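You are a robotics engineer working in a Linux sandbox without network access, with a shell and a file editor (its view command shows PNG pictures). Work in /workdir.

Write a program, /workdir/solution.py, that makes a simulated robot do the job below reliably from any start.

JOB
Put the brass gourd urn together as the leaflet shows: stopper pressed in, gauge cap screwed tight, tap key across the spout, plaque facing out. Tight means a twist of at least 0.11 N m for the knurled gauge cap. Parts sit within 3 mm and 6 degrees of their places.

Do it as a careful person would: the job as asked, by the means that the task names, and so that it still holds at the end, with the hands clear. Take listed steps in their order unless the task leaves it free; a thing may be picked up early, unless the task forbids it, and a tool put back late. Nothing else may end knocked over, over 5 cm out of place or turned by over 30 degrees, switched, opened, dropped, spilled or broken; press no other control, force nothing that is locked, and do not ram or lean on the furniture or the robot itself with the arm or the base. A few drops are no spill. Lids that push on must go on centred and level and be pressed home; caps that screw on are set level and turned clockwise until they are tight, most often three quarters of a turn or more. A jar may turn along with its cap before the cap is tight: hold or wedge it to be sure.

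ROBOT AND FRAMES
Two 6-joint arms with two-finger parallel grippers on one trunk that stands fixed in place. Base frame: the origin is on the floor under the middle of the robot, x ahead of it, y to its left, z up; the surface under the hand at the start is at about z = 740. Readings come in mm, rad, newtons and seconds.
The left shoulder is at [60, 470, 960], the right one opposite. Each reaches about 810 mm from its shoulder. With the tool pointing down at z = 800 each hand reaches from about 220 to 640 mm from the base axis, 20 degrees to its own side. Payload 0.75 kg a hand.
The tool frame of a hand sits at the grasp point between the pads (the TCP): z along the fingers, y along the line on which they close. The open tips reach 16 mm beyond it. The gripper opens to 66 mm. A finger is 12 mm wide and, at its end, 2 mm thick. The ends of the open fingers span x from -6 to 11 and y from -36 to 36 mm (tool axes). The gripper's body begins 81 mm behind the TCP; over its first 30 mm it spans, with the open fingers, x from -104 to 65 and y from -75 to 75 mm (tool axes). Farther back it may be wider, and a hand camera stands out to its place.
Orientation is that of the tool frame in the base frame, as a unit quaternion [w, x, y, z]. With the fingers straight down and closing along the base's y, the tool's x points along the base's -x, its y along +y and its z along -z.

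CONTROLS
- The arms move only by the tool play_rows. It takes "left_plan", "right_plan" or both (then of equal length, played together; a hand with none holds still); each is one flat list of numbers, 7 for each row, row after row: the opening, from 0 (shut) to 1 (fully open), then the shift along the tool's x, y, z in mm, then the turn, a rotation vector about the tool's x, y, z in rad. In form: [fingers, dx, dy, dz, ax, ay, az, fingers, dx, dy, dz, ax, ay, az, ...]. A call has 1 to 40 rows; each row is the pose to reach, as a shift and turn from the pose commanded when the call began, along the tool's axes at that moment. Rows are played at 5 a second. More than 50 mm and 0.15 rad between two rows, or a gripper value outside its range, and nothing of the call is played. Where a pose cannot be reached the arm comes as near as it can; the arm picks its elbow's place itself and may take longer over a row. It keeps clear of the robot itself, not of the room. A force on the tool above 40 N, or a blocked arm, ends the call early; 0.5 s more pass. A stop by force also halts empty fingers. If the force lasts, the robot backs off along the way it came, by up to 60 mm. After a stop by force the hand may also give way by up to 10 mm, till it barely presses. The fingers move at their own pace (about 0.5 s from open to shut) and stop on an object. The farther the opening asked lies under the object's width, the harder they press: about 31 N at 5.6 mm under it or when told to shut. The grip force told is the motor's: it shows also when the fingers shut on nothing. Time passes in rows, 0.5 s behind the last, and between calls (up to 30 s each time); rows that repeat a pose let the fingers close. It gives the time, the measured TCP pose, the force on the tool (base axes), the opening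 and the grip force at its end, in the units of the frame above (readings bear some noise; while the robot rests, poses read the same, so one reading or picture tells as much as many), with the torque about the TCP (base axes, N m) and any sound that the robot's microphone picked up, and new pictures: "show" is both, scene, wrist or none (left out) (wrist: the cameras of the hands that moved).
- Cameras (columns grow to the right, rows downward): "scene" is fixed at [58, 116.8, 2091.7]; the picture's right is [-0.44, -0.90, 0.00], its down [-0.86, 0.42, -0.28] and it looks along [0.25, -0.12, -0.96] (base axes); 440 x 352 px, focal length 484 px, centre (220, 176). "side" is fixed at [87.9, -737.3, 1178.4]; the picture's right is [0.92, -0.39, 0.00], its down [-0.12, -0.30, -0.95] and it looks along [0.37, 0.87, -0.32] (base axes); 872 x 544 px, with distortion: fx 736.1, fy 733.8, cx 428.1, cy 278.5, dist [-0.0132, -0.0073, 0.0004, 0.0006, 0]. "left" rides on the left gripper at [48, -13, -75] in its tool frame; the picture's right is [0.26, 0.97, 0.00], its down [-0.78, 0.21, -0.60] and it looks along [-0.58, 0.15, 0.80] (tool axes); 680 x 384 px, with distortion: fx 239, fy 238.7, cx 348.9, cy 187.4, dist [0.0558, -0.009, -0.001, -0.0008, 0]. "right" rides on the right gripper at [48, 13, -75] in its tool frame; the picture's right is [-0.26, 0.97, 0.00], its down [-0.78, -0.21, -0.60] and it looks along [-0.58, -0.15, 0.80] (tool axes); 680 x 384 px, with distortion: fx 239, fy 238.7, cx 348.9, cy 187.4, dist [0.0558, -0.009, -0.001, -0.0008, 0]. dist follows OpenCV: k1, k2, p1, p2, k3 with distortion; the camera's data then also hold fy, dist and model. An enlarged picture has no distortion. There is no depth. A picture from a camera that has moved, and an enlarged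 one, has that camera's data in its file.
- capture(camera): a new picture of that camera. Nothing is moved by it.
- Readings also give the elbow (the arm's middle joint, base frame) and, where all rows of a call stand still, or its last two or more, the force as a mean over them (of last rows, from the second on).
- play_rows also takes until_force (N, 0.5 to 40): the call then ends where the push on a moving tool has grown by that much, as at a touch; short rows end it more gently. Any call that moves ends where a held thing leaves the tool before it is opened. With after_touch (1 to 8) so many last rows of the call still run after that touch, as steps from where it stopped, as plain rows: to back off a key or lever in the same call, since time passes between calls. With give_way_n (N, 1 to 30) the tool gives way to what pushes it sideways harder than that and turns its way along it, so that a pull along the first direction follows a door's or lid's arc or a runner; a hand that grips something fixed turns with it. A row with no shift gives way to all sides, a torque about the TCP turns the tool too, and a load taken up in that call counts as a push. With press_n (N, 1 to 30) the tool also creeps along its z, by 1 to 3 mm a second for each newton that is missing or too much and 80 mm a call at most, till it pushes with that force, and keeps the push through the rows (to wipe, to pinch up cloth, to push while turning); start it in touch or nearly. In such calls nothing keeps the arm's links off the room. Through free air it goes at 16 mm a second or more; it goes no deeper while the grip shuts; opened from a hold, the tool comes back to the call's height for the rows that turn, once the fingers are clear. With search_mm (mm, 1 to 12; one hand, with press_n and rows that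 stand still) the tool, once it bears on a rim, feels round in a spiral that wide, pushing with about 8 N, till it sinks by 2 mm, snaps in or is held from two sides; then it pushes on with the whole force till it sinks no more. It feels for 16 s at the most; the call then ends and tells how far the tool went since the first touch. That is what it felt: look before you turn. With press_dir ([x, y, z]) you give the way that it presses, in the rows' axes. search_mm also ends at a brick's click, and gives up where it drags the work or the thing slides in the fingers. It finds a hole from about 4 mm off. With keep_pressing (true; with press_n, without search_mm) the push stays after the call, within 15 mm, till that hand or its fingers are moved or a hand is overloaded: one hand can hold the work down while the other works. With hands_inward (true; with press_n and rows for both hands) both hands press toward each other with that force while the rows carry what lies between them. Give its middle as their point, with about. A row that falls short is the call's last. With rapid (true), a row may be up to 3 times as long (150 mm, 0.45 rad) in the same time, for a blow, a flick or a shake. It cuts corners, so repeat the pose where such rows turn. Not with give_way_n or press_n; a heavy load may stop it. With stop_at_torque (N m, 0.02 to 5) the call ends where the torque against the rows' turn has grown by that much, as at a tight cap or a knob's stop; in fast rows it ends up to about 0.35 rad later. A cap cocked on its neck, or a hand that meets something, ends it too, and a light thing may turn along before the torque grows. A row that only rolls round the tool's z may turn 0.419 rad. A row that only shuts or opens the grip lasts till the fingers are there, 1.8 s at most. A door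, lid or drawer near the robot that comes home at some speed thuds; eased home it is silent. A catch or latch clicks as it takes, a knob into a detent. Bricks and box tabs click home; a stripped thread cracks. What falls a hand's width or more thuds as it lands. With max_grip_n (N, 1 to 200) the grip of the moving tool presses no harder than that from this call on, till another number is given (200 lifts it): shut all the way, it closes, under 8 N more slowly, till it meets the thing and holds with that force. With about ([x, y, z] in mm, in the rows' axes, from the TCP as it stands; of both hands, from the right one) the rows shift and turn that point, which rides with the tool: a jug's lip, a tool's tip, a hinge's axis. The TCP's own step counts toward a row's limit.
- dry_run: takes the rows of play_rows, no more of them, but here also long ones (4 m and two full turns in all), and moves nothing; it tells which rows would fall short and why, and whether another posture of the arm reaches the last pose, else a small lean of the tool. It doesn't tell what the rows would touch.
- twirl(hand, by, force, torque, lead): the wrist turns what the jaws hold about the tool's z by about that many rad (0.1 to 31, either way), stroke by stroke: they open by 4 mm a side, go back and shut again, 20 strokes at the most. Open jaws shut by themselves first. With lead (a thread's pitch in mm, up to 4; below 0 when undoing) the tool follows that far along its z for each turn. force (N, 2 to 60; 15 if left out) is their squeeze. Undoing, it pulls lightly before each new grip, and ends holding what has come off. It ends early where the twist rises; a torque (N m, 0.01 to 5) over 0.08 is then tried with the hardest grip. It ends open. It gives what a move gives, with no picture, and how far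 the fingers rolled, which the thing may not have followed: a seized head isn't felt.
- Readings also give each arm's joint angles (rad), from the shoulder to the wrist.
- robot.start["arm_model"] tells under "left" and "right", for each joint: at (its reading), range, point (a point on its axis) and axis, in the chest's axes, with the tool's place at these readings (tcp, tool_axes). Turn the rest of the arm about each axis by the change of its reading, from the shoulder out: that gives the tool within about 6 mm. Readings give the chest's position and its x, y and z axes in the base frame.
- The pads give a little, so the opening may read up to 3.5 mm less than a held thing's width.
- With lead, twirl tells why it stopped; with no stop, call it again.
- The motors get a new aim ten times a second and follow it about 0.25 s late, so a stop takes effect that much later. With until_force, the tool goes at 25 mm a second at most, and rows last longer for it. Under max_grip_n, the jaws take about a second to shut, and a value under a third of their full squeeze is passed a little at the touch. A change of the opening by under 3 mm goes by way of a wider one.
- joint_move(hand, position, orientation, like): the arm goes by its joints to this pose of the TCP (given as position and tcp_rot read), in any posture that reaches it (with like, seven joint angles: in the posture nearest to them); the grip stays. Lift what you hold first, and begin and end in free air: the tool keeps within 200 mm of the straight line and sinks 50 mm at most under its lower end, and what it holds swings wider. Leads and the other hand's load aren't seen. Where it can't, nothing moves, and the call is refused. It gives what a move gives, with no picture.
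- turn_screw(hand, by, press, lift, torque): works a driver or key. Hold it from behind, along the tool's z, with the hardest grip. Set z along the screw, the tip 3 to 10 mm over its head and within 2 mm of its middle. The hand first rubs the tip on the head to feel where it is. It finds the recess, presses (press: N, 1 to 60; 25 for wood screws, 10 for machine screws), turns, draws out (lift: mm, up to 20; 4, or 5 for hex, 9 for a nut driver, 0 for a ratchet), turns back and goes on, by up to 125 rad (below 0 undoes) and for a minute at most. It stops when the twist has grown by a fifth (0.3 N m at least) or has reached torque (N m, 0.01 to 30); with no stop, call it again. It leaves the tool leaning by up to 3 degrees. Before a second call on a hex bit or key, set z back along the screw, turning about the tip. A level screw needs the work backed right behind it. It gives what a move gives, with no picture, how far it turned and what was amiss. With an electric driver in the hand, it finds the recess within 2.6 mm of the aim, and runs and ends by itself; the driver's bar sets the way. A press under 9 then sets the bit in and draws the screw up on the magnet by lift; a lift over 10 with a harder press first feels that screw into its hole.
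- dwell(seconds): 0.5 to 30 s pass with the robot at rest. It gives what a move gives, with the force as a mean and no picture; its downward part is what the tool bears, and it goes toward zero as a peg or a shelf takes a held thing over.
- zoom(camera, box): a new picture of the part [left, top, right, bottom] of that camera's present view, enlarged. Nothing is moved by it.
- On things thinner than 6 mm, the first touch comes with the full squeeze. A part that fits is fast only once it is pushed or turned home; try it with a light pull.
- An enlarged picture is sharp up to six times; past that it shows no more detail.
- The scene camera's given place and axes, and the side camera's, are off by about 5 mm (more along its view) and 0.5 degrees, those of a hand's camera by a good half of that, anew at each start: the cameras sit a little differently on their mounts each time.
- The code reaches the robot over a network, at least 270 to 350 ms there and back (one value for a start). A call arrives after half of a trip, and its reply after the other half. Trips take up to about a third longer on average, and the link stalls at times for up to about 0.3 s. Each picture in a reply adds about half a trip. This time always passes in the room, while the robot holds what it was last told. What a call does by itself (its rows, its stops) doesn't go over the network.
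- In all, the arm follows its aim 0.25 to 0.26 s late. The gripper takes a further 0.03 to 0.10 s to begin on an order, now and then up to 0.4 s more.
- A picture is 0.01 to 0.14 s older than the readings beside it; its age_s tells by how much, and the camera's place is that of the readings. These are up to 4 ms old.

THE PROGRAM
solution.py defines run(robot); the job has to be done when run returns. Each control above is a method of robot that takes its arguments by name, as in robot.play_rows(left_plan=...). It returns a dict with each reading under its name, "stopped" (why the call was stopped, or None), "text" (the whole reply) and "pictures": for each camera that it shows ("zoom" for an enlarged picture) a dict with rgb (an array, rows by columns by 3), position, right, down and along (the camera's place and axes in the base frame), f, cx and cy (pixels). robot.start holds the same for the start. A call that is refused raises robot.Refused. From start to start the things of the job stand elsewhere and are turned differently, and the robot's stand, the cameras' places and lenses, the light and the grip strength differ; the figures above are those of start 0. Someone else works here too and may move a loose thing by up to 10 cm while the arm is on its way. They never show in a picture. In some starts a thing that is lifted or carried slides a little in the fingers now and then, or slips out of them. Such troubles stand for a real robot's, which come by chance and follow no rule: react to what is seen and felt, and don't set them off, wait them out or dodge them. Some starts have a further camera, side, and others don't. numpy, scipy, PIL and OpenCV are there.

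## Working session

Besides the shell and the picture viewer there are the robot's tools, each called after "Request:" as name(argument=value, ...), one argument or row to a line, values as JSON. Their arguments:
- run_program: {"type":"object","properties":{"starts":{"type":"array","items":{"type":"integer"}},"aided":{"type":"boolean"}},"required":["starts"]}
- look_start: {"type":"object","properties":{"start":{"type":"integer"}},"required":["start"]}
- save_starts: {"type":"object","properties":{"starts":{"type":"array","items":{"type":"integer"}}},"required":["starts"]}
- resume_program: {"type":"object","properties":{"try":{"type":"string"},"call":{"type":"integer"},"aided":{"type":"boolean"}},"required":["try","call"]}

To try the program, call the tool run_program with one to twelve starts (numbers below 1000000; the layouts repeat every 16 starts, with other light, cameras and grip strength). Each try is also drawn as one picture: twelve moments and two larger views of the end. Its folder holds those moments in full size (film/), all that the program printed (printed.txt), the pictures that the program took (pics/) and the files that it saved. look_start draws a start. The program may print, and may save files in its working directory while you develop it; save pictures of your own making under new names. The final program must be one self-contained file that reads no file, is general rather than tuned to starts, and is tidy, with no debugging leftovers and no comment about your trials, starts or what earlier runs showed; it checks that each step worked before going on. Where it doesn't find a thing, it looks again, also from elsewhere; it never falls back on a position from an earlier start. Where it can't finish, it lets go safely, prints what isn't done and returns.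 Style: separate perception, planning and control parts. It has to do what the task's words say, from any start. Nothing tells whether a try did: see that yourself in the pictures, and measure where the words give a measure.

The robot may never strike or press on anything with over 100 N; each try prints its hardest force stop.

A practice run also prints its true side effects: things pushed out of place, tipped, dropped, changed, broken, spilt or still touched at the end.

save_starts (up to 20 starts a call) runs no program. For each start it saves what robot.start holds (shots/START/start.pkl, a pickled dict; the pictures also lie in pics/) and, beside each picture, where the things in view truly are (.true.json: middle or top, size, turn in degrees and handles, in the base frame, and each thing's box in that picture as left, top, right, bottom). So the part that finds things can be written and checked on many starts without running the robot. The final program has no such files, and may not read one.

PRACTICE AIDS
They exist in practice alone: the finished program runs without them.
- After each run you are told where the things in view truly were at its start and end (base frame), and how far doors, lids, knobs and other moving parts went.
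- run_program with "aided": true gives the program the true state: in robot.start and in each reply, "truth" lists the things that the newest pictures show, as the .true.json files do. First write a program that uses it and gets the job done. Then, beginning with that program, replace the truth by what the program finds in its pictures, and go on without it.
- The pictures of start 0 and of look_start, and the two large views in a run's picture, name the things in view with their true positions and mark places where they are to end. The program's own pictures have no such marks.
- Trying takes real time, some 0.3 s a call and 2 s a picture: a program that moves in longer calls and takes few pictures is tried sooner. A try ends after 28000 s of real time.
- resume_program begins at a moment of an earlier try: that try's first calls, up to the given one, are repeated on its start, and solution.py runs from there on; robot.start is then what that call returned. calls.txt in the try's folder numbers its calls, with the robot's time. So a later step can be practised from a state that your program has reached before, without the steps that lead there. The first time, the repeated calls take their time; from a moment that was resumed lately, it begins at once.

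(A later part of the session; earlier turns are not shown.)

```bash
cd /workdir && cat src/g_planning.py
```

```text
# ======================================================================
# Planning: holds, strokes and routes that the arms reach and that touch nothing
# ======================================================================

TILTS = np.array([28, 32, 23, 38, 16, 45, 8, 49, 53, 0, 58, 63]) * DEG
PLATFORM_X, PLATFORM_Z = 170.0, 838.0
WORKABLE, EASY = 0.35, 0.6      # qualities of a hold


def rest_pose(hand):
    """Out of the way and of the scene camera's sight, with the hand's camera facing the work."""
    return tool_pose((285, 430 * hand.side, 1030), -62 * DEG * hand.side, 34 * DEG)


def ease(hand, q):
    """From 1 down to 0 as the joints near their limits, the straight wrist or the stretched elbow."""
    if q is None:
        return 0.0
    return min(np.min((q - LOW_LIMIT) / (0.3, 0.3, 0.75, 0.3, 0.3, 0.3)),
               np.min((HIGH_LIMIT - q + hand.errors[:6]) / (0.25, 0.1, 0.25, 0.25, 0.25, 0.25)), 1)


def ways_in(part, grip):
    return [spin(bearing - grip.bearings[0]) @ pose(rot_x(lean_)) for lean_ in part.leans for bearing in grip.bearings]


def loose(part):
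    """The part as one that is only to be stood on the table."""
    return replace(part, mouths=(Mouth(25),), leans=(0.0,), exact=False)


class Body:
    """A gripper, and what it holds, as points in the tool's axes; each point needs some room round it."""

    def __init__(self, hand, opening, held=None):
        pieces = hand.pieces(opening) + [(FINGERTIPS[side], shift(0, side * opening / 2, 0)) for side in (1, -1)]
        if held:
            pieces.append((held.shape, held.local))
        self.points = np.vstack([apply(T, shape.cloud) for shape, T in pieces])
        self.padding = 0.025 * np.linalg.norm(self.points - PAD, axis=1)


@lru_cache(maxsize=None)
def bare_hand(hand, opening):
    return Body(hand, opening)


class Room:
    """What a hand has to keep clear of, with the things at the given poses."""

    def __init__(self, eyes, hand, poses, without=()):
        self.bodies = [(SHAPES[name], T, 0) for name, T in poses.items() if name not in without]
        for other in eyes.hands.values():
            if other is not hand:
                T = rest_pose(other)
                self.bodies += [(shape, T @ place, 15) for shape, place in other.pieces()]
        self.centres = np.array([apply(T, shape.centre) for shape, T, _ in self.bodies])
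        self.radii = np.array([shape.radius + extra for shape, _, extra in self.bodies])
        self.clutter = cKDTree(eyes.clutter[:, :2]) if len(eyes.clutter) else None

    def clearance(self, body, T, cap):
        """How far the body, with the tool at T, stays from everything; `cap` at the most."""
        points = apply(T, body.points)
        low, high, reach = points.min(0), points.max(0), cap + 6
        gaps = np.minimum(points[:, 2] - TABLE_Z, np.maximum(points[:, 0] - PLATFORM_X, points[:, 2] - PLATFORM_Z))
        apart = np.linalg.norm(self.centres - np.clip(self.centres, low, high), axis=1) - self.radii
        for number in np.flatnonzero(apart < reach):
            shape, place, extra = self.bodies[number]
            gaps = np.minimum(gaps, shape.distance(apply(inverse(place), points), reach + extra) - extra)
        above = points[:, 2] - TABLE_Z - 20
        near = above < reach
        if self.clutter and near.any():
            beside = self.clutter.query(points[near, :2], distance_upper_bound=reach + 5)[0] - 5
            gaps[near] = np.minimum(gaps[near], np.maximum(beside, above[near]))
        return min((gaps - body.padding).min(), cap)


@dataclass(frozen=True)
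class Hold:
    quality: float
    hand: Hand = None
    grip: Grip = None
    grasp: np.ndarray = None    # the tool in the part's axes
    turn: float = 0.0           # for a stroke: how far the hand swings round the part's axis


class Planner:
    def __init__(self, eyes):
        self.eyes = eyes
        self.whim, self.chance = 0.0, np.random.default_rng(0)      # after setbacks, choices are varied

    def poses(self):
        return {thing.name: thing.pose for thing in self.eyes.known()}

    # ---------------------------------------------------------------- holds

    @staticmethod
    def reach(hand, T, rise):
        """How easily the arm goes straight up and down between T and `rise` above it."""
        low = hand.kinematics.solve(T)
        high = None if low is None else hand.kinematics.solve(raised(T, rise))
        if high is None or np.abs(high - low).max() > 0.012 * rise + 0.3:
            return 0.0
        return min(ease(hand, low), ease(hand, high) + 0.15, ease(hand, hand.kinematics.solve(raised(T, rise / 2))))

    @staticmethod
    def leeway(room, body, T, rise):
        """How freely the gripper goes straight up and down there, from 1 down to 0."""
        least = 1.0
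        for height in (0, 8, 20, 35, 55, 80, 110):
            if height < rise and least > 0:
                least = min(least, room.clearance(body, raised(T, height), 5) / 5)
        return least

    def best_of(self, hand, room, body, tools, rise, floor, exact=True):
        """The quality and number of the best of the tool poses, if it beats `floor`. The first wins a tie.
        Work that need not be `exact` suffers less from an awkward posture."""
        reach = np.maximum([self.reach(hand, T, rise) for T in tools], 0.0) ** (1 if exact else 0.5)
        reach -= 1e-6 * np.arange(len(tools))
        reach *= 1 - self.whim * self.chance.random(len(tools))
        best = floor, None
        for number in np.argsort(-reach):
            if reach[number] <= best[0]:
                break
            worth = min(reach[number], 0.1 * reach[number] + 0.9 * self.leeway(room, body, tools[number], rise))
            best = max(best, (worth, number), key=lambda entry: entry[0])
        return best

    def transfer(self, part, source, target, poses, floor=0.1):
        """The best hold for taking the part from `source` to `target` among things at the `poses`, if above `floor`."""
        best, rise = Hold(floor), part.mouths[0].height + 12
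        for hand in self.eyes.hands.values():
            room = Room(self.eyes, hand, poses, [part.name])
            for grip, tilt in itertools.product(part.grips, TILTS):
                merit = 1 - abs(tilt - 28 * DEG) * 0.5 - self.whim * self.chance.random()
                if merit <= best.quality:
                    continue
                body, floor = bare_hand(hand, grip.opening), best.quality / merit
                grasps = [tool_pose((0, 0, grip.height), bearing, tilt) for bearing in grip.bearings]
                tools = [target @ way @ grasps[0] for way in ways_in(part, grip)]
                put, way = self.best_of(hand, room, body, tools, rise, floor, part.exact)
                if way is not None:
                    take, way = self.best_of(hand, room, body, [source @ G for G in grasps], 40, floor, False)
                if way is not None:
                    best = Hold(merit * min(put, take), hand, grip, grasps[way])
        return best if best.hand else Hold(0.0)

    def way_in(self, hand, part, grip, target):
        """The pose, relative to `target`, in which the held part is best put there."""
        ways, held = ways_in(part, grip), inverse(self.eyes.things[part.name].local)
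        room, tools = Room(self.eyes, hand, self.poses(), [part.name]), [target @ way @ held for way in ways]
        best = self.best_of(hand, room, bare_hand(hand, grip.opening), tools, part.mouths[0].height + 12, 0.03)[1]
        return None if best is None else ways[best]

    def stroke(self, poses):
        """The hold with which a hand turns the cap farthest clockwise, by a third of a turn at the most."""
        best, grip, step = Hold(0.0), PARTS["cap"].grips[0], -10 * DEG
        bearings = np.arange(36) * step - heading(poses["cap"])
        for hand in self.eyes.hands.values():
            room, body = Room(self.eyes, hand, poses, ["cap"]), bare_hand(hand, grip.opening)
            for tilt in TILTS[[0, 3, 4, 5]]:
                grasps = [tool_pose((0, 0, grip.height), bearing, tilt) for bearing in bearings]
                worth = np.array([self.reach(hand, poses["cap"] @ G, 25) for G in grasps])
                for k in np.flatnonzero(worth > WORKABLE):
                    worth[k] = min(worth[k], self.leeway(room, body, poses["cap"] @ grasps[k], 25))
                for first, count in itertools.product(range(36), range(1, 13)):
                    least = np.roll(worth, -first)[:count + 1].min()
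                    if least > WORKABLE and count * (1 + 0.3 * least) / 10 > best.quality:
                        best = Hold(count * (1 + 0.3 * least) / 10, hand, grip, grasps[first], count * step)
        return best

    # ---------------------------------------------------------------- free places

    def free_spots(self, name):
        """Upright poses on the table with room all round, the roomiest first."""
        poses, places = self.poses(), table_grid(20, (260, 600, -260, 280))
        stands = Delaunay(self.eyes.ground)
        places = places[stands.find_simplex(places[:, :2]) >= 0]
        room = np.full(len(places), np.inf)
        for other, T in poses.items():
            if other != name:
                room = np.minimum(room, cKDTree(apply(T, SHAPES[other].cloud)[:, :2]).query(places[:, :2])[0])
        if len(self.eyes.clutter):
            room = np.minimum(room, cKDTree(self.eyes.clutter[:, :2]).query(places[:, :2])[0])
        room -= SHAPES[name].high[:2].max() + 12
        return [pose(None, places[k]) for k in distinct_best(np.sqrt(np.maximum(room, 0)), places, 45, 12)]

    def detour(self, part):
        """For a part that cannot go straight to its seat: the quality of a way round, a hold for now,
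        and the spot to stand it on."""
        poses, best = self.poses(), (0.1, Hold(0.0), None)
        for spot in self.free_spots(part.name):
            for T in [spot] if SHAPES[part.name].round else [spot @ spin(k * np.pi / 4) for k in range(8)]:
                later = self.transfer(part, T, poses["urn"] @ part.seat, poses, best[0])
                first = self.transfer(loose(part), poses[part.name], T, poses, best[0]) if later.hand else later
                if first.hand:
                    best = min(later.quality, first.quality), first, T
                if best[0] > 0.7:
                    return best
        return best

    # ---------------------------------------------------------------- routes

    def vantage(self, hand, point, bearing, tilt, distance):
        """A free pose from which the hand's camera sees the point clear of the fingers, or None."""
        room, body = Room(self.eyes, hand, self.poses()), Body(hand, hand.opening, hand.held)
        for extra in (0, 40, 80, 120):
            T = tool_pose((0, 0, 0), bearing, tilt)
            camera = T @ hand.camera.local
            T = shift(*point - apply(camera, (distance + extra) * unit((-0.08, -0.33, 1)))) @ T
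            if ease(hand, hand.kinematics.solve(T)) > 0.3 and room.clearance(body, T, 30) >= 30:
                return T
        return None

    def is_clear(self, hand):
        """Whether the hand, with what it holds, is well away from everything."""
        room = Room(self.eyes, hand, self.poses(), [hand.held.name] if hand.held else ())
        return room.clearance(Body(hand, hand.opening, hand.held), hand.pose, 10) >= 10

    def route(self, hand, goal):
        """Joint stations from where the hand is to the pose `goal`, or None."""
        room = Room(self.eyes, hand, self.poses(), [hand.held.name] if hand.held else ())
        body, ends = Body(hand, hand.opening, hand.held), (hand.pose, goal)
        floors = [min(room.clearance(body, T, 20), 20) - 1.5 for T in ends]
        last = hand.joints_for(goal, slack=0.12)
        if last is None:
            return None

        def clear(q, to, margin):
            moved = np.linalg.norm(apply(hand.pose_at(to), body.points[::40]) - apply(hand.pose_at(q), body.points[::40]),
                                   axis=1).max()
            for part in np.linspace(0, 1, int(moved / 14) + 2)[1:]:
                T = hand.pose_at(q + part * (to - q))
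                needed = min(margin, *(floor + 0.12 * np.linalg.norm((T - end)[:3, 3]) for floor, end in zip(floors, ends)))
                if room.clearance(body, T, margin) < needed:
                    return False
            return True

        def ladder(T, q, margin):
            """Ways up and back from one end of the route."""
            back = unit(np.append((hand.kinematics.shoulder - T[:3, 3])[:2], 0))
            ways = [[q]]
            for lift, away in ((30, 0), (30, 0), (40, 0), (40, 0), (40, 20), (40, 20), (40, 20), (40, 20)):
                for draw in (away, 40):
                    above = shift(*(lift * UP + draw * back)) @ T
                    step = hand.joints_for(above, slack=0.05)
                    if step is not None and np.abs(step - ways[-1][-1]).max() < 1 and clear(ways[-1][-1], step, margin):
                        T = above
                        ways.append(ways[-1] + [step])
                        break
                else:
                    break
            return ways

        resting = hand.kinematics.solve(rest_pose(hand))
        high = hand.kinematics.solve(raised(rest_pose(hand), 130))
        for margin in (20, 9):
            if clear(hand.q, last, margin):
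                return [last]
            ups, downs = ladder(hand.pose, hand.q, margin), ladder(goal, last, margin)
            pairs = sorted(itertools.product(ups, downs), key=lambda pair: len(pair[0]) + len(pair[1]))
            for up, down in pairs[1:]:
                if clear(up[-1], down[-1], margin):
                    return up[1:] + down[::-1]
            for via in (resting, high):
                up, down = ([way for way in ways if clear(way[-1], via, margin)][:1] for ways in (ups, downs))
                if up and down:
                    return up[0][1:] + [via] + down[0][::-1]
        return None


class Towing(Planner):
    """Plans how to shift and turn the urn where the hands do not reach all that is to be done.
    Pulled by a fitting, the urn follows like a trailer whose axle lies behind its middle."""

    TRAIL, MOST_SHIFT = 52.0, 65.0
    CAP_DRAG = -11 * DEG        # the urn turns along as the cap comes tight
    TURNS = np.array([0, 15, -15, 30, -30, 45, -45, 60, -60, 75, -75, 90, -90]) * DEG

    def __init__(self, eyes):
        super().__init__(eyes)
        self.urn, self.home, self.hardest = eyes.things["urn"], None, None

    def poses_with(self, urn):
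        """The poses of all things if the urn, with what is in it, stood so."""
        return {thing.name: urn @ thing.local if thing.parent is self.urn else urn if thing is self.urn else thing.pose
                for thing in self.eyes.known()}

    def workability(self, urn, parts, floor):
        """How well the hardest of the parts can be fitted if the urn stands so; 0 if not above `floor`."""
        least = 1.0
        for part in sorted(parts, key=lambda part: part is not self.hardest):
            earlier = parts[:parts.index(part)]
            T = urn @ spin(self.CAP_DRAG * (PARTS["cap"] in earlier))
            poses = {**self.poses_with(T), **{other.name: T @ other.seat for other in earlier}}
            source, seat = poses[part.name], T @ part.seat
            put = self.transfer(part, seat, seat, poses, floor).quality
            direct = put and self.transfer(part, source, seat, poses, floor).quality
            if put and direct < min(EASY, least):
                direct = max(direct, 0.8 * min(put, self.transfer(loose(part), source, source, poses, floor).quality))
            least = min(least, direct)
            if part.name == "cap" and least > floor:
                least = min(least, self.stroke({**poses, "cap": seat}).quality)
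            if least <= floor:
                self.hardest = part
                return 0.0
        return least

    def moved(self, urn, crank, before, turn, after):
        """The urn's pose once the crank has drawn it outward, swung it round and drawn it again."""
        axle = spin(crank.bearing) @ shift(-self.TRAIL, 0, 0)
        return urn @ axle @ shift(before, 0, 0) @ spin(turn) @ shift(after, 0, 0) @ inverse(axle)

    def path(self, urn, crank, *legs):
        stations, done = [urn], np.zeros(3)
        for leg, step in zip(np.diag(legs), (20, 7.5 * DEG, 20)):
            count = round(abs(leg.sum()) / step)
            stations += [self.moved(urn, crank, *done + leg * k / count) for k in range(1, count + 1)]
            done += leg
        return stations

    def crank_holds(self, urn, crank):
        """The holds that can be taken on the crank without touching a part in the urn, the best first."""
        poses, grip, holds = self.poses_with(urn), crank.grip, []
        for hand in self.eyes.hands.values():
            room, fitted = Room(self.eyes, hand, poses), Room(self.eyes, hand, poses, ["urn"])
            for tilt, bearing in itertools.product(np.array([28, 42, 15, 56]) * DEG, grip.bearings):
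                grasp = spin(crank.bearing) @ tool_pose((crank.radius, 0, grip.height), bearing, tilt)
                worth = self.reach(hand, urn @ grasp, 60)
                if worth > WORKABLE and fitted.clearance(bare_hand(hand, grip.width), urn @ grasp, 3) >= 2:
                    worth = min(worth, self.leeway(room, bare_hand(hand, grip.opening), urn @ grasp, 60))
                    if worth > WORKABLE:
                        holds.append(Hold(worth - 0.1 * self.chance.random(), hand, grip, grasp))
        return sorted(holds, key=lambda hold: -hold.quality)

    def hold_for(self, path, holds):
        """The first of the holds with which the urn can be taken along the path, touching nothing; or None."""
        holds = [hold for hold in holds if self.reach(hold.hand, path[-1] @ hold.grasp, 60) > 0.3
                 and all(ease(hold.hand, hold.hand.kinematics.solve(T @ hold.grasp)) > 0.3 for T in path)]
        if not holds:
            return None
        around_ = {thing.name: thing.pose for thing in self.eyes.known() if self.urn not in (thing, thing.parent)}
        points = np.vstack([self.eyes.clutter] + [apply(T, SHAPES[name].cloud) for name, T in around_.items()])
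        points = points[np.linalg.norm((points - path[0][:3, 3])[:, :2], axis=1) < 260]
        needed = np.minimum(self.urn.shape.distance(apply(inverse(path[0]), points), 14), 14) - 1
        if any(np.any(self.urn.shape.distance(apply(inverse(T), points), 14) < needed) for T in path[::-1]):
            return None
        for hold in holds[:6]:
            room, body = Room(self.eyes, hold.hand, around_), bare_hand(hold.hand, hold.grip.opening)
            if all(room.clearance(body, T @ hold.grasp, 10) >= 10 for T in path[1:]):
                return hold
        return None

    def plan(self, parts):
        """The hold and the urn's path for the first of the tows that make the parts easy to fit at the least effort.
        None if they can be fitted as it stands, or if no tow helps."""
        start = levelled(self.urn.pose)
        self.home = start[:3, 3] if self.home is None else self.home
        best, chosen = self.workability(start, parts, 0.1), None
        queue, visited, tickets = [], set(), itertools.count()

        def cell(T):
            return tuple(np.round(np.append((T - start)[:2, 3] / 35, wrap(heading(T) - heading(start)) / (15 * DEG))))

        def branch(urn, effort, first):
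            visited.add(cell(urn))
            for crank in CRANKS:
                holds = self.crank_holds(urn, crank)
                for legs in itertools.product((0, 40, -40), self.TURNS, (0, 40, -40)) if holds else ():
                    end = self.moved(urn, crank, *legs)
                    away = np.linalg.norm(end[:3, 3] - self.home)
                    if cell(end) not in visited and away < max(self.MOST_SHIFT, np.linalg.norm(start[:3, 3] - self.home)):
                        more = effort + 120 + np.abs(legs) @ (0.7, 100, 0.7)
                        heapq.heappush(queue, (more + away, next(tickets), more, cell(end), urn, crank, legs, holds, first))

        if best < WORKABLE:
            branch(start, 0, None)
        while queue and best < EASY - 0.003 * len(visited):      # the longer the search, the less it asks
            effort, place, urn, crank, legs, holds, first = heapq.heappop(queue)[2:]
            path = None if place in visited else self.path(urn, crank, *legs)
            hold = path and self.hold_for(path, holds)
            if hold:
                worth = self.workability(path[-1], parts, max(best + 0.06, 0.2))
                if worth:
                    best, chosen = worth, first or (hold, path)
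                branch(path[-1], effort, first or (hold, path))
        return chosen
```

```bash
cd /workdir && cat src/h_control.py
```

```text
# ======================================================================
# Control: bringing a soft arm with joint friction to an exact pose
# ======================================================================


class Stopped(Exception):
    """The robot ended a move early."""


def quaternion(T):
    turn = rot_vector(T[:3, :3])
    angle = np.linalg.norm(turn)
    return [float(np.cos(angle / 2)), *map(float, np.sin(angle / 2) * unit(turn))]


class Arm:
    """Each joint rests anywhere within a friction band about its sagged aim. The band's middle
    and half-width are learned from every move, and the aims are set ahead by them."""

    SAG = np.array([0, 3.0, 2.5, 35, 15, 60]) * 1e-3        # rad per N m
    BAND = np.array([4.8, 12, 9, 2.5, 3, 4.7]) * 1e-3       # rad
    SCATTER = np.array([1.2, 1.8, 4, 1.8, 3, 2]) * 1e-3     # rad, of the place where a joint comes to rest
    STIFFNESS = np.array([43, 265, 227, 10.4, 37, 10.4])    # N m per rad
    TOUCH = 3.0                                             # N

    def __init__(self, robot, hand):
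        self.robot, self.hand, self.kinematics = robot, hand, hand.kinematics
        self.aim = self.kinematics.tool(hand.q)
        self.jaw_aim = 1.0
        self.friction = np.column_stack([np.zeros(6), self.BAND])
        self.friction_cov = np.array([np.diag([4e-3, band / 4]) ** 2 for band in self.BAND])
        self.reply, self.heard = robot.start, ""

    def take(self, reply):
        self.reply = reply
        self.heard += reply.get("heard", "")
        self.hand.read(read_joints(reply, self.hand.name, self.kinematics))
        self.hand.opening = reply[self.hand.name + "_width"]

    def offset(self, q):
        return self.SAG * self.kinematics.weight_torques(q, self.hand.load) + self.friction[:, 0]

    def play(self, aims, **options):
        for first in range(0, len(aims), 40):
            batch, back = aims[first:first + 40], inverse(self.aim)
            plan = [float(x) for T in batch for x in (self.jaw_aim, *to_six(back @ T))]
            self.take(self.robot.play_rows(**{self.hand.name + "_plan": plan}, **options))
            self.aim = batch[-1]
            if self.reply["stopped"]:
                self.aim = self.kinematics.tool(self.hand.q - self.offset(self.hand.q))
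                raise Stopped(self.reply["stopped"])

    def drive(self, aims, touching=False, **options):
        """Plays the aims, with rows put in where a step is too long, and learns from a move in free air."""
        before, rows = self.hand.q, []
        for A, B in zip([self.aim] + aims, aims):
            step = to_six(inverse(A) @ B)
            count = int(max(np.linalg.norm(step[:3]) / 45, np.linalg.norm(step[3:]) / 0.14)) + 1
            rows += [between(A, B, k / count) for k in range(1, count)] + [B]
        self.play(rows, **options)
        if not touching:
            self.learn(before)

    def learn(self, before):
        q, aimed = self.hand.q, self.kinematics.solve(self.aim, slack=0.3)
        if aimed is None:
            return
        lag, moved = q - aimed - self.offset(q), q - before
        self.friction_cov[:, 0, 0] += (3e-4 + 1.5e-3 * min(np.abs(moved).max() / 0.2, 1)) ** 2
        for j, (cov, state) in enumerate(zip(self.friction_cov, self.friction)):
            dragged = abs(lag[j]) > state[1]
            if dragged or 0.002 < abs(moved[j]) < 0.1:
                way = -np.sign(lag[j]) if dragged else np.sign(moved[j])
                row = np.array([1, -way])
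                gain = cov @ row / (row @ cov @ row + self.SCATTER[j] ** 2)
                state += gain * (lag[j] + way * state[1])
                cov -= np.outer(gain, row @ cov)
        self.friction[:, 0] = np.clip(self.friction[:, 0], -0.016, 0.016)
        self.friction[:, 1] = np.clip(self.friction[:, 1], 0.5 * self.BAND, 1.5 * self.BAND)

    def reset_aim(self):
        """Makes the robot's own aim and the one kept here agree again. In free air only."""
        try:
            self.take(self.robot.joint_move(hand=self.hand.name, position=[float(x) for x in self.aim[:3, 3]],
                                            orientation=quaternion(self.aim)))
        except self.robot.Refused:
            pass

    def travel(self, stations, pace=1.0, force=np.zeros(3), **options):
        """Goes through the joint readings `stations`, straight in joint space, with a force (N) at the pads."""
        path = [self.hand.q]
        for goal in stations:
            start, steps = path[-1], np.linspace(0, 1, 6)
            poses = [self.kinematics.tool(start + (goal - start) * s) for s in steps]
            moves = np.array([to_six(inverse(A) @ B) for A, B in zip(poses, poses[1:])])
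            size = 5 * max(np.linalg.norm(moves[:, :3], axis=1).max() / 38,
                           np.linalg.norm(moves[:, 3:], axis=1).max() / 0.12, np.abs(goal - start).max() / 0.8)
            count = int(size / pace) + 1
            path += [start + (goal - start) * k / count for k in range(1, count + 1)]
        path.insert(-1, 0.25 * path[-2] + 0.75 * path[-1])
        aims, pull = [], np.zeros(6)
        for before, q in zip(path, path[1:]):
            pull = np.clip(pull + 3 * (q - before), -self.friction[:, 1], self.friction[:, 1])
            aims.append(self.kinematics.tool(q - self.offset(q) + pull + self.torques(PAD, force, q) / self.STIFFNESS))
        self.drive(aims + aims[-1:], **options)

    def slide(self, point, goal, step=5.0, touching=False, pushing=False):
        """Shifts the tool without a turn, so that `point` (tool's axes) goes straight to `goal`; tells whether it
        got most of the way. When `pushing`, it adds to the push that it already has."""
        before, q, aim, band = self.hand.q, self.hand.q, self.aim, self.friction[:, 1]
        start, aims, push = apply(self.hand.pose, point), [], np.zeros(6)
        count = int(np.linalg.norm(goal - start) / step) + 2
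        for k in range(1, count + 1):
            aimed = self.kinematics.solve(aim, slack=0.3)
            if aimed is None:
                break
            twists, here = self.kinematics.twists(q), apply(self.hand.pose_at(q), point)
            speeds = twists[:3] + np.cross(twists[3:].T, here).T
            per_shift = np.linalg.inv(self.kinematics.twists(aimed))[:, :3]
            lag, wanted, move = aimed + self.offset(q) - q, start + (goal - start) * k / count - here, np.zeros(3)
            if pushing and k == 1:
                push = lag - np.clip(lag, -band, band)
            for _ in range(200):
                pull = lag - push + per_shift @ move
                change = pull - np.clip(pull, -band, band)
                miss = wanted - speeds @ change
                if miss @ miss < 0.15 ** 2:
                    break
                move += 0.6 * miss
            q, aim = q + change, shift(*move) @ aim
            aims.append(aim)
        self.drive(aims, touching=True)
        went = (apply(self.hand.pose, point) - start) @ (goal - start) > 0.7 * np.sum((goal - start) ** 2)
        if not touching or went and not pushing:
            self.learn(before)
        return went

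    def sink(self, point, goal):
        """Slides down in short steps, until the point is at the goal or the tool is borne up."""
        stalls = 0
        for _ in range(int((apply(self.hand.pose, point) - goal)[2] / 9) + 4):
            height = (apply(self.hand.pose, point) - goal)[2]
            if height < 1.2 or stalls > 2 or stalls and self.borne(point) > self.TOUCH:
                break
            below = goal + (height - height / np.ceil(height / 9)) * UP
            stalls = 0 if self.slide(point, below, step=4, touching=True, pushing=stalls > 0) else stalls + 1

    def settle(self, point, goal, within=0.7, tries=7):
        """Slides until the point is at the goal, less exactly in height; gives what is left of the way."""
        miss = goal - apply(self.hand.pose, point)
        for attempt in range(tries):
            slack = 1 + 0.1 * attempt
            if np.linalg.norm(miss[:2]) < within * slack and abs(miss[2]) < 1.5 * slack:
                break
            self.slide(point, goal - 0.4 * np.clip(miss[2], -2.5, 2.5) * UP)
            miss = goal - apply(self.hand.pose, point)
        return miss

    def torques(self, point, force, q):
        """What a force (N) at `point` comes to at the joints (N m)."""
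        place = apply(self.kinematics.tool(q), point)
        return self.kinematics.twists(q).T @ np.append(force, np.cross(place, force)) / 1000

    def borne(self, point):
        """The upward force at `point`, by how far the joints give way beyond their friction."""
        q, aimed = self.hand.q, self.kinematics.solve(self.aim, slack=0.3)
        if aimed is None:
            return 0.0
        give = self.torques(point, UP, q) / self.STIFFNESS
        weights = give / (self.BAND ** 2 + self.SCATTER ** 2 + 4e-3 ** 2)
        return weights @ (q - aimed - self.offset(q) - np.sign(give) * self.friction[:, 1]) / (weights @ give)

    def bear(self, point, force, rows=6):
        """Goes over to bearing with the force (N) at `point` on what the tool touches."""
        q, ahead = self.hand.q, self.torques(point, force, self.hand.q) / self.STIFFNESS
        aim = self.kinematics.tool(q - self.offset(q) + ahead + np.clip(ahead, -self.friction[:, 1], self.friction[:, 1]))
        self.drive([between(self.aim, aim, min(k / rows, 1)) for k in range(1, rows + 2)], touching=True)

    def haul(self, poses):
        """Takes the tool through the poses against a drag, pulling the harder the more it falls behind."""
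        pull, last = 0.0, np.zeros(3)
        for A, B in zip(poses, poses[1:]):
            way, q = unit(apply(B, PAD) - apply(A, PAD)), self.hand.joints_for(B, slack=0.3)
            pull, last = pull if way @ last > 0.7 else 2.0, way
            for _ in range(5 if q is not None else 0):
                self.travel([q], 0.6, pull * way, touching=True)
                behind = (apply(B, PAD) - apply(self.hand.pose, PAD)) @ way
                give = 1000 * np.sum(self.torques(PAD, way, q) ** 2 / self.STIFFNESS)
                pull = np.clip(pull + 0.7 * behind / give, 0, 14)
                if behind < 8:
                    break
            else:
                break
        self.bear(PAD, np.zeros(3))

    def twist(self):
        """The torque (N m) about the upright with which a gripped thing resists a clockwise turn."""
        along = self.hand.pose[:3, 2]
        return np.dot(self.reply[self.hand.name + "_moment"], along) / along[2]

    def wait(self):
        self.take(self.robot.dwell(seconds=0.6))

    def jaws(self, opening, force=200):
        self.jaw_aim = float(np.clip(opening / FULL_OPENING, 0, 1))
        self.play([self.aim] * 3, max_grip_n=force)
        return self.hand.opening
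```

```bash
cd /workdir && cat src/i_handling.py
```

```text
# ======================================================================
# Control II: picking, setting down and turning, each checked by eye
# ======================================================================

CAP_GRIP_FORCE = 28             # N: the pads slip at well over twice the twist that is asked for
CAP_LEAD = 1.35 / (2 * np.pi)   # mm per rad
CAP_LOW = 1.7                   # mm above its seat: from here on the cap may come tight
FIRM_TWIST = 0.22               # N m, with the wrist's friction


class Setback(Exception):
    """A step did not work out; the job goes on from a new look at the things."""


class Handling:
    def __init__(self, robot):
        self.eyes = Eyes(robot)
        self.planner, self.things, self.urn = Planner(self.eyes), self.eyes.things, self.eyes.things["urn"]
        self.arms = {hand: Arm(robot, hand) for hand in self.eyes.hands.values()}

    def other(self, hand):
        return next(other for other in self.arms if other is not hand)

    def seat(self, part):
        return self.urn.pose @ part.seat

    def height_of(self, part):
        """How far the part is above its seat."""
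        return (inverse(self.seat(part)) @ self.things[part.name].pose)[2, 3]

    # ---------------------------------------------------------------- moving about

    def go(self, hand, T):
        """Takes the tool to T through free air, with the other arm out of the way."""
        self.rest(self.other(hand))
        self.follow(hand, T)

    def follow(self, hand, T):
        stations = self.planner.route(hand, T)
        if stations is None:
            raise Setback(f"the {hand.name} hand has no free way")
        self.arms[hand].travel(stations, pace=0.7 if hand.held else 1.0)

    def rest(self, hand):
        if np.linalg.norm((hand.pose - rest_pose(hand))[:3, 3]) > 35:
            self.follow(hand, rest_pose(hand))
            self.arms[hand].reset_aim()

    def align(self, hand, T, point, within=0.7, turned=1.3 * DEG):
        """Brings the tool to the nearby pose T, exactly for `point` (tool's axes). Tells how far off it was."""
        arm, goal = self.arms[hand], apply(T, point)
        way = np.linalg.norm((goal - apply(hand.pose, point)) * (1, 1, 0.5))
        if np.linalg.norm(to_six(inverse(T) @ hand.pose)[3:]) > turned:
            stay = max(apply(hand.pose, point)[2] - goal[2], 2)
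            q = hand.joints_for(raised(T, stay), slack=0.15)
            if q is None:
                raise Setback(f"the {hand.name} hand does not reach")
            arm.travel([q], pace=0.4)
            way += 3
        arm.settle(point, goal, within)
        return way

    def lift(self, hand, height):
        self.arms[hand].slide(PAD, apply(hand.pose, PAD) + height * UP, step=6)

    def see(self, hand, *things, about=None, twice=False):
        """Measures the things with the hand's camera, and with the other hand's where that fails or
        `twice` asks for it. The first has to show; the others may be hidden."""
        points = things[0].cloud() if about is None else np.vstack([things[0].cloud(), about])
        seen = self.eyes.look(hand, things, points)
        for watcher, zoom in ((self.other(hand), points), (hand, None)):
            if seen[0] and False not in seen and (watcher is hand or not (twice or None in seen)):
                break
            again = self.eyes.look(watcher, things, zoom)
            seen = [first or (first if second is None else second) for first, second in zip(seen, again)]
        for thing, shows in zip(things, seen):
            if shows is False or (shows is None and thing is things[0]):
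                thing.doubts += 1
                raise Setback(f"the {thing.name} is not where it should be")

    # ---------------------------------------------------------------- gripping

    @staticmethod
    def overhang(thing, T):
        """How far the thing rises above the pads of a tool at T."""
        off = thing.cloud() - apply(T, PAD)
        return off[np.hypot(off[:, 0], off[:, 1]) < 26, 2].max(initial=0)

    def reach_for(self, thing, hold):
        """Puts the open fingers round the thing."""
        hand, arm = hold.hand, self.arms[hold.hand]
        clear = self.overhang(thing, thing.pose @ hold.grasp) + 17
        if abs(hand.opening - hold.grip.opening) > 2:
            arm.jaws(hold.grip.opening)
        self.go(hand, raised(thing.pose @ hold.grasp, clear + 14))
        spare = (hold.grip.opening - hold.grip.width) / 2
        for attempt in range(4):
            self.see(hand, thing, twice=attempt == 0)
            if self.align(hand, raised(thing.pose @ hold.grasp, clear), PAD, within=min(spare / 4, 1.5)) < 4:
                break
        arm.slide(PAD, apply(thing.pose @ hold.grasp, PAD) + 1.5 * UP, touching=True)
        self.close_in(thing, hold)

    def close_in(self, thing, hold):
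        """Centres the open fingers, which are already round the thing."""
        self.see(hold.hand, thing)
        miss = self.arms[hold.hand].settle(PAD, apply(thing.pose @ hold.grasp, PAD) + 0.5 * UP, within=1.0, tries=5)
        if np.linalg.norm(miss) > 4.5:
            raise Setback(f"the fingers do not get round the {thing.name}")

    def pinch(self, thing, hold, force=200):
        width = self.arms[hold.hand].jaws(0, force)
        if not hold.grip.width - 6 < width < hold.grip.width + 3:
            self.arms[hold.hand].jaws(hold.grip.opening)
            thing.doubts += 1
            raise Setback(f"the fingers missed the {thing.name}")

    def pick(self, part, hold):
        thing, hand = self.things[part.name], hold.hand
        out = self.way_out(part)
        self.reach_for(thing, hold)
        self.pinch(thing, hold)
        self.eyes.gripped(thing, hand, hold.grip)
        self.lift(hand, out + 18)
        hand.strain()
        self.see(hand, thing, twice=True)

    def way_out(self, part):
        """How far the part has to rise to be free of what it stands in."""
        parent = self.things[part.name].parent
        return max(part.mouths[0].height - self.height_of(part), 0) if parent is self.urn else 18 * isinstance(parent, Thing)

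    def release(self, hand, in_urn=False):
        thing = hand.held
        self.arms[hand].jaws(hand.grip.opening)
        self.eyes.released(hand, in_urn)
        self.withdraw(hand, thing)

    def withdraw(self, hand, thing):
        """Takes the open fingers up off the thing, and looks how it stands."""
        self.lift(hand, self.overhang(thing, hand.pose) + 20)
        self.see(hand, thing, *[self.urn] * (thing.parent is self.urn), twice=True)

    # ---------------------------------------------------------------- setting down

    def watch(self, hand, place, guides, twice=False):
        self.see(hand, hand.held, *guides, about=place[:3, 3] + 30 * np.vstack([np.eye(3), -np.eye(3)]), twice=twice)

    def hover(self, hand, aim, guides=()):
        """Brings the held thing's foot exactly to the pose that `aim` gives after each look."""
        thing = hand.held
        for _ in range(5):
            self.watch(hand, aim(), guides, twice=bool(guides))
            if self.align(hand, aim() @ inverse(thing.local), thing.local[:3, 3]) < 2.5:
                return

    def lower(self, hand, aim, height, guides=(), led=False, beyond=0.0):
        """Lowers the held thing to `height` above the pose that `aim` gives. Tells how much higher it stays."""
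        thing, arm = hand.held, self.arms[hand]
        steered = np.array([0, 0, hand.grip.height if led else 0])
        while True:
            above = thing.pose[2, 3] - aim()[2, 3] - height
            stage = above - 24 if above > 36 else 6 if above > 12 else -beyond
            arm.sink(apply(thing.local, steered), aim()[:3, 3] + steered + (height + stage) * UP)
            hand.strain(0.7)
            self.watch(hand, aim(), guides)
            left = thing.pose[2, 3] - aim()[2, 3] - height
            if stage <= 0 or left > stage + 4:
                return left

    def insert(self, hand, part):
        """Guides the held part through its mouths down to its seat."""
        thing = hand.held
        way = self.planner.way_in(hand, part, hand.grip, self.seat(part))
        if way is None:
            raise Setback(f"the {part.name} cannot be put in as it is held")

        def aim_for(mouth, aside=np.zeros(3)):
            T, guide = shift(*aside) @ self.seat(part) @ way, self.things[mouth.guide]
            if guide is not self.urn:
                T[:2, 3] += (apply(guide.pose, (0, 0, guide.shape.high[2])) - self.seat(part)[:3, 3])[:2]
            return T

        self.go(hand, raised(aim_for(part.mouths[0]), part.mouths[0].height + 22) @ inverse(thing.local))
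        for mouth, following in itertools.zip_longest(part.mouths, part.mouths[1:]):
            guides = [self.things[mouth.guide]]
            for attempt in range(5):
                aim = partial(aim_for, mouth, 1.6 * (attempt > 1) * rot_z(2.1 * attempt)[0])
                self.hover(hand, lambda: raised(aim(), mouth.height + 4), guides)
                inside = max(mouth.height - 5, part.proud)
                through = self.lower(hand, aim, inside, guides, beyond=1.5) < min(mouth.height - inside - 1.5, 3)
                if through and following:
                    through = self.lower(hand, aim, following.height + 6, guides, mouth.snug) < 4
                elif through:
                    through = self.lower(hand, aim, part.proud, guides, mouth.snug, beyond=2.5) < 1.8
                if through:
                    break
                self.lift(hand, max(aim()[2, 3] + mouth.height + 6 - thing.pose[2, 3], 3))
                hand.strain()
            else:
                raise Setback(f"the {part.name} does not go in")

    def press(self, hand):
        """Pushes the held stopper down, harder and harder; tells whether it snapped in."""
        arm, foot = self.arms[hand], hand.held.local[:3, 3]
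        for force in (6, 11, 17, 24):
            if "snap" not in arm.heard:
                arm.bear(foot, -force * UP)
        arm.bear(foot, -1.0 * UP)
        hand.strain()
        return "snap" in arm.heard

    def set_aside(self, hand, spot):
        """Stands the held part on the table."""
        thing = hand.held
        way = self.planner.way_in(hand, loose(PARTS[thing.name]), hand.grip, spot)
        if way is None:
            raise Setback(f"the {thing.name} cannot be set down as it is held")
        self.go(hand, raised(spot @ way, 20) @ inverse(thing.local))
        self.hover(hand, lambda: raised(spot @ way, 10))
        self.lower(hand, lambda: spot @ way, 0, beyond=3)
        self.release(hand)

    # ---------------------------------------------------------------- turning

    def swing(self, hand, T, axis, start, end, pace=0.6):
        """Takes the tool through the poses T turned from angle to angle about the upright through `axis`."""
        angles = np.linspace(start, end, int(abs(end - start) / (6 * DEG)) + 2)[1:]
        stations = [hand.joints_for(shift(*axis) @ spin(angle) @ shift(*-axis) @ T, slack=0.15) for angle in angles]
        stations = list(itertools.takewhile(lambda q: q is not None, stations))
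        if stations:
            self.arms[hand].travel(stations, pace, touching=True)

    def tow(self, hold, path):
        """Takes the urn along the path by one of its fittings. It has to be searched for afterwards."""
        hand = hold.hand
        self.reach_for(self.urn, hold)
        self.pinch(self.urn, hold)
        try:
            self.arms[hand].haul([T @ inverse(path[0]) @ hand.pose for T in path])
        finally:
            self.eyes.stand(self.urn, levelled(hand.pose @ inverse(hold.grasp)), 8, 8)
            self.urn.doubts = 2
        self.arms[hand].jaws(hold.grip.opening)
        self.lift(hand, self.overhang(self.urn, hand.pose) + 25)

    def wring(self, hold):
        """One clockwise stroke on the cap, cut short once it resists. Gives the angle gone and the highest twist."""
        hand, twists = hold.hand, []
        T, axis = raised(hand.pose, -1.0), self.things["cap"].pose[:3, 3]
        low = self.height_of(PARTS["cap"]) < CAP_LOW
        angles = np.linspace(0, hold.turn, int(abs(hold.turn) / (22 * DEG if low else 65 * DEG)) + 2)
        for start, end in zip(angles, angles[1:]):
            self.swing(hand, T, axis, start, end)
            twists.append(self.arms[hand].twist())
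            if np.sum(np.array(twists) > FIRM_TWIST) >= 2:
                break
        return end, max(twists)

    def screw_cap(self):
        """Turns the cap, stroke by stroke, until it is down on its collar and resists; tells whether it got there."""
        part, cap = PARTS["cap"], self.things["cap"]
        hold = self.planner.stroke(self.planner.poses())
        if hold.hand is None:
            raise Setback("no hand can turn the cap")
        hand, firm_strokes, turned, turned_low = hold.hand, 0, 0.0, 0.0
        self.reach_for(cap, hold)
        while True:
            self.pinch(cap, hold, CAP_GRIP_FORCE)
            angle, twist = self.wring(hold)
            self.arms[hand].jaws(hold.grip.opening)
            self.eyes.wrung(hand, 3 if twist > FIRM_TWIST else 1)
            if twist > FIRM_TWIST:
                self.see(hand, cap, self.urn, twice=True)
            low, turned = self.height_of(part) < CAP_LOW, turned - angle
            turned_low -= low * angle
            firm_strokes = firm_strokes + 1 if low and twist > FIRM_TWIST else 0
            tight = firm_strokes >= 3 or turned_low * CAP_LEAD > 1.7 * CAP_LOW
            if tight or not low and self.height_of(part) > part.proud + 1.5 - 0.6 * CAP_LEAD * turned:
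                break
            self.swing(hand, cap.pose @ hold.grasp, cap.pose[:3, 3], angle, 0, pace=1.0)
            self.close_in(cap, hold)
        self.withdraw(hand, cap)
        return tight
```

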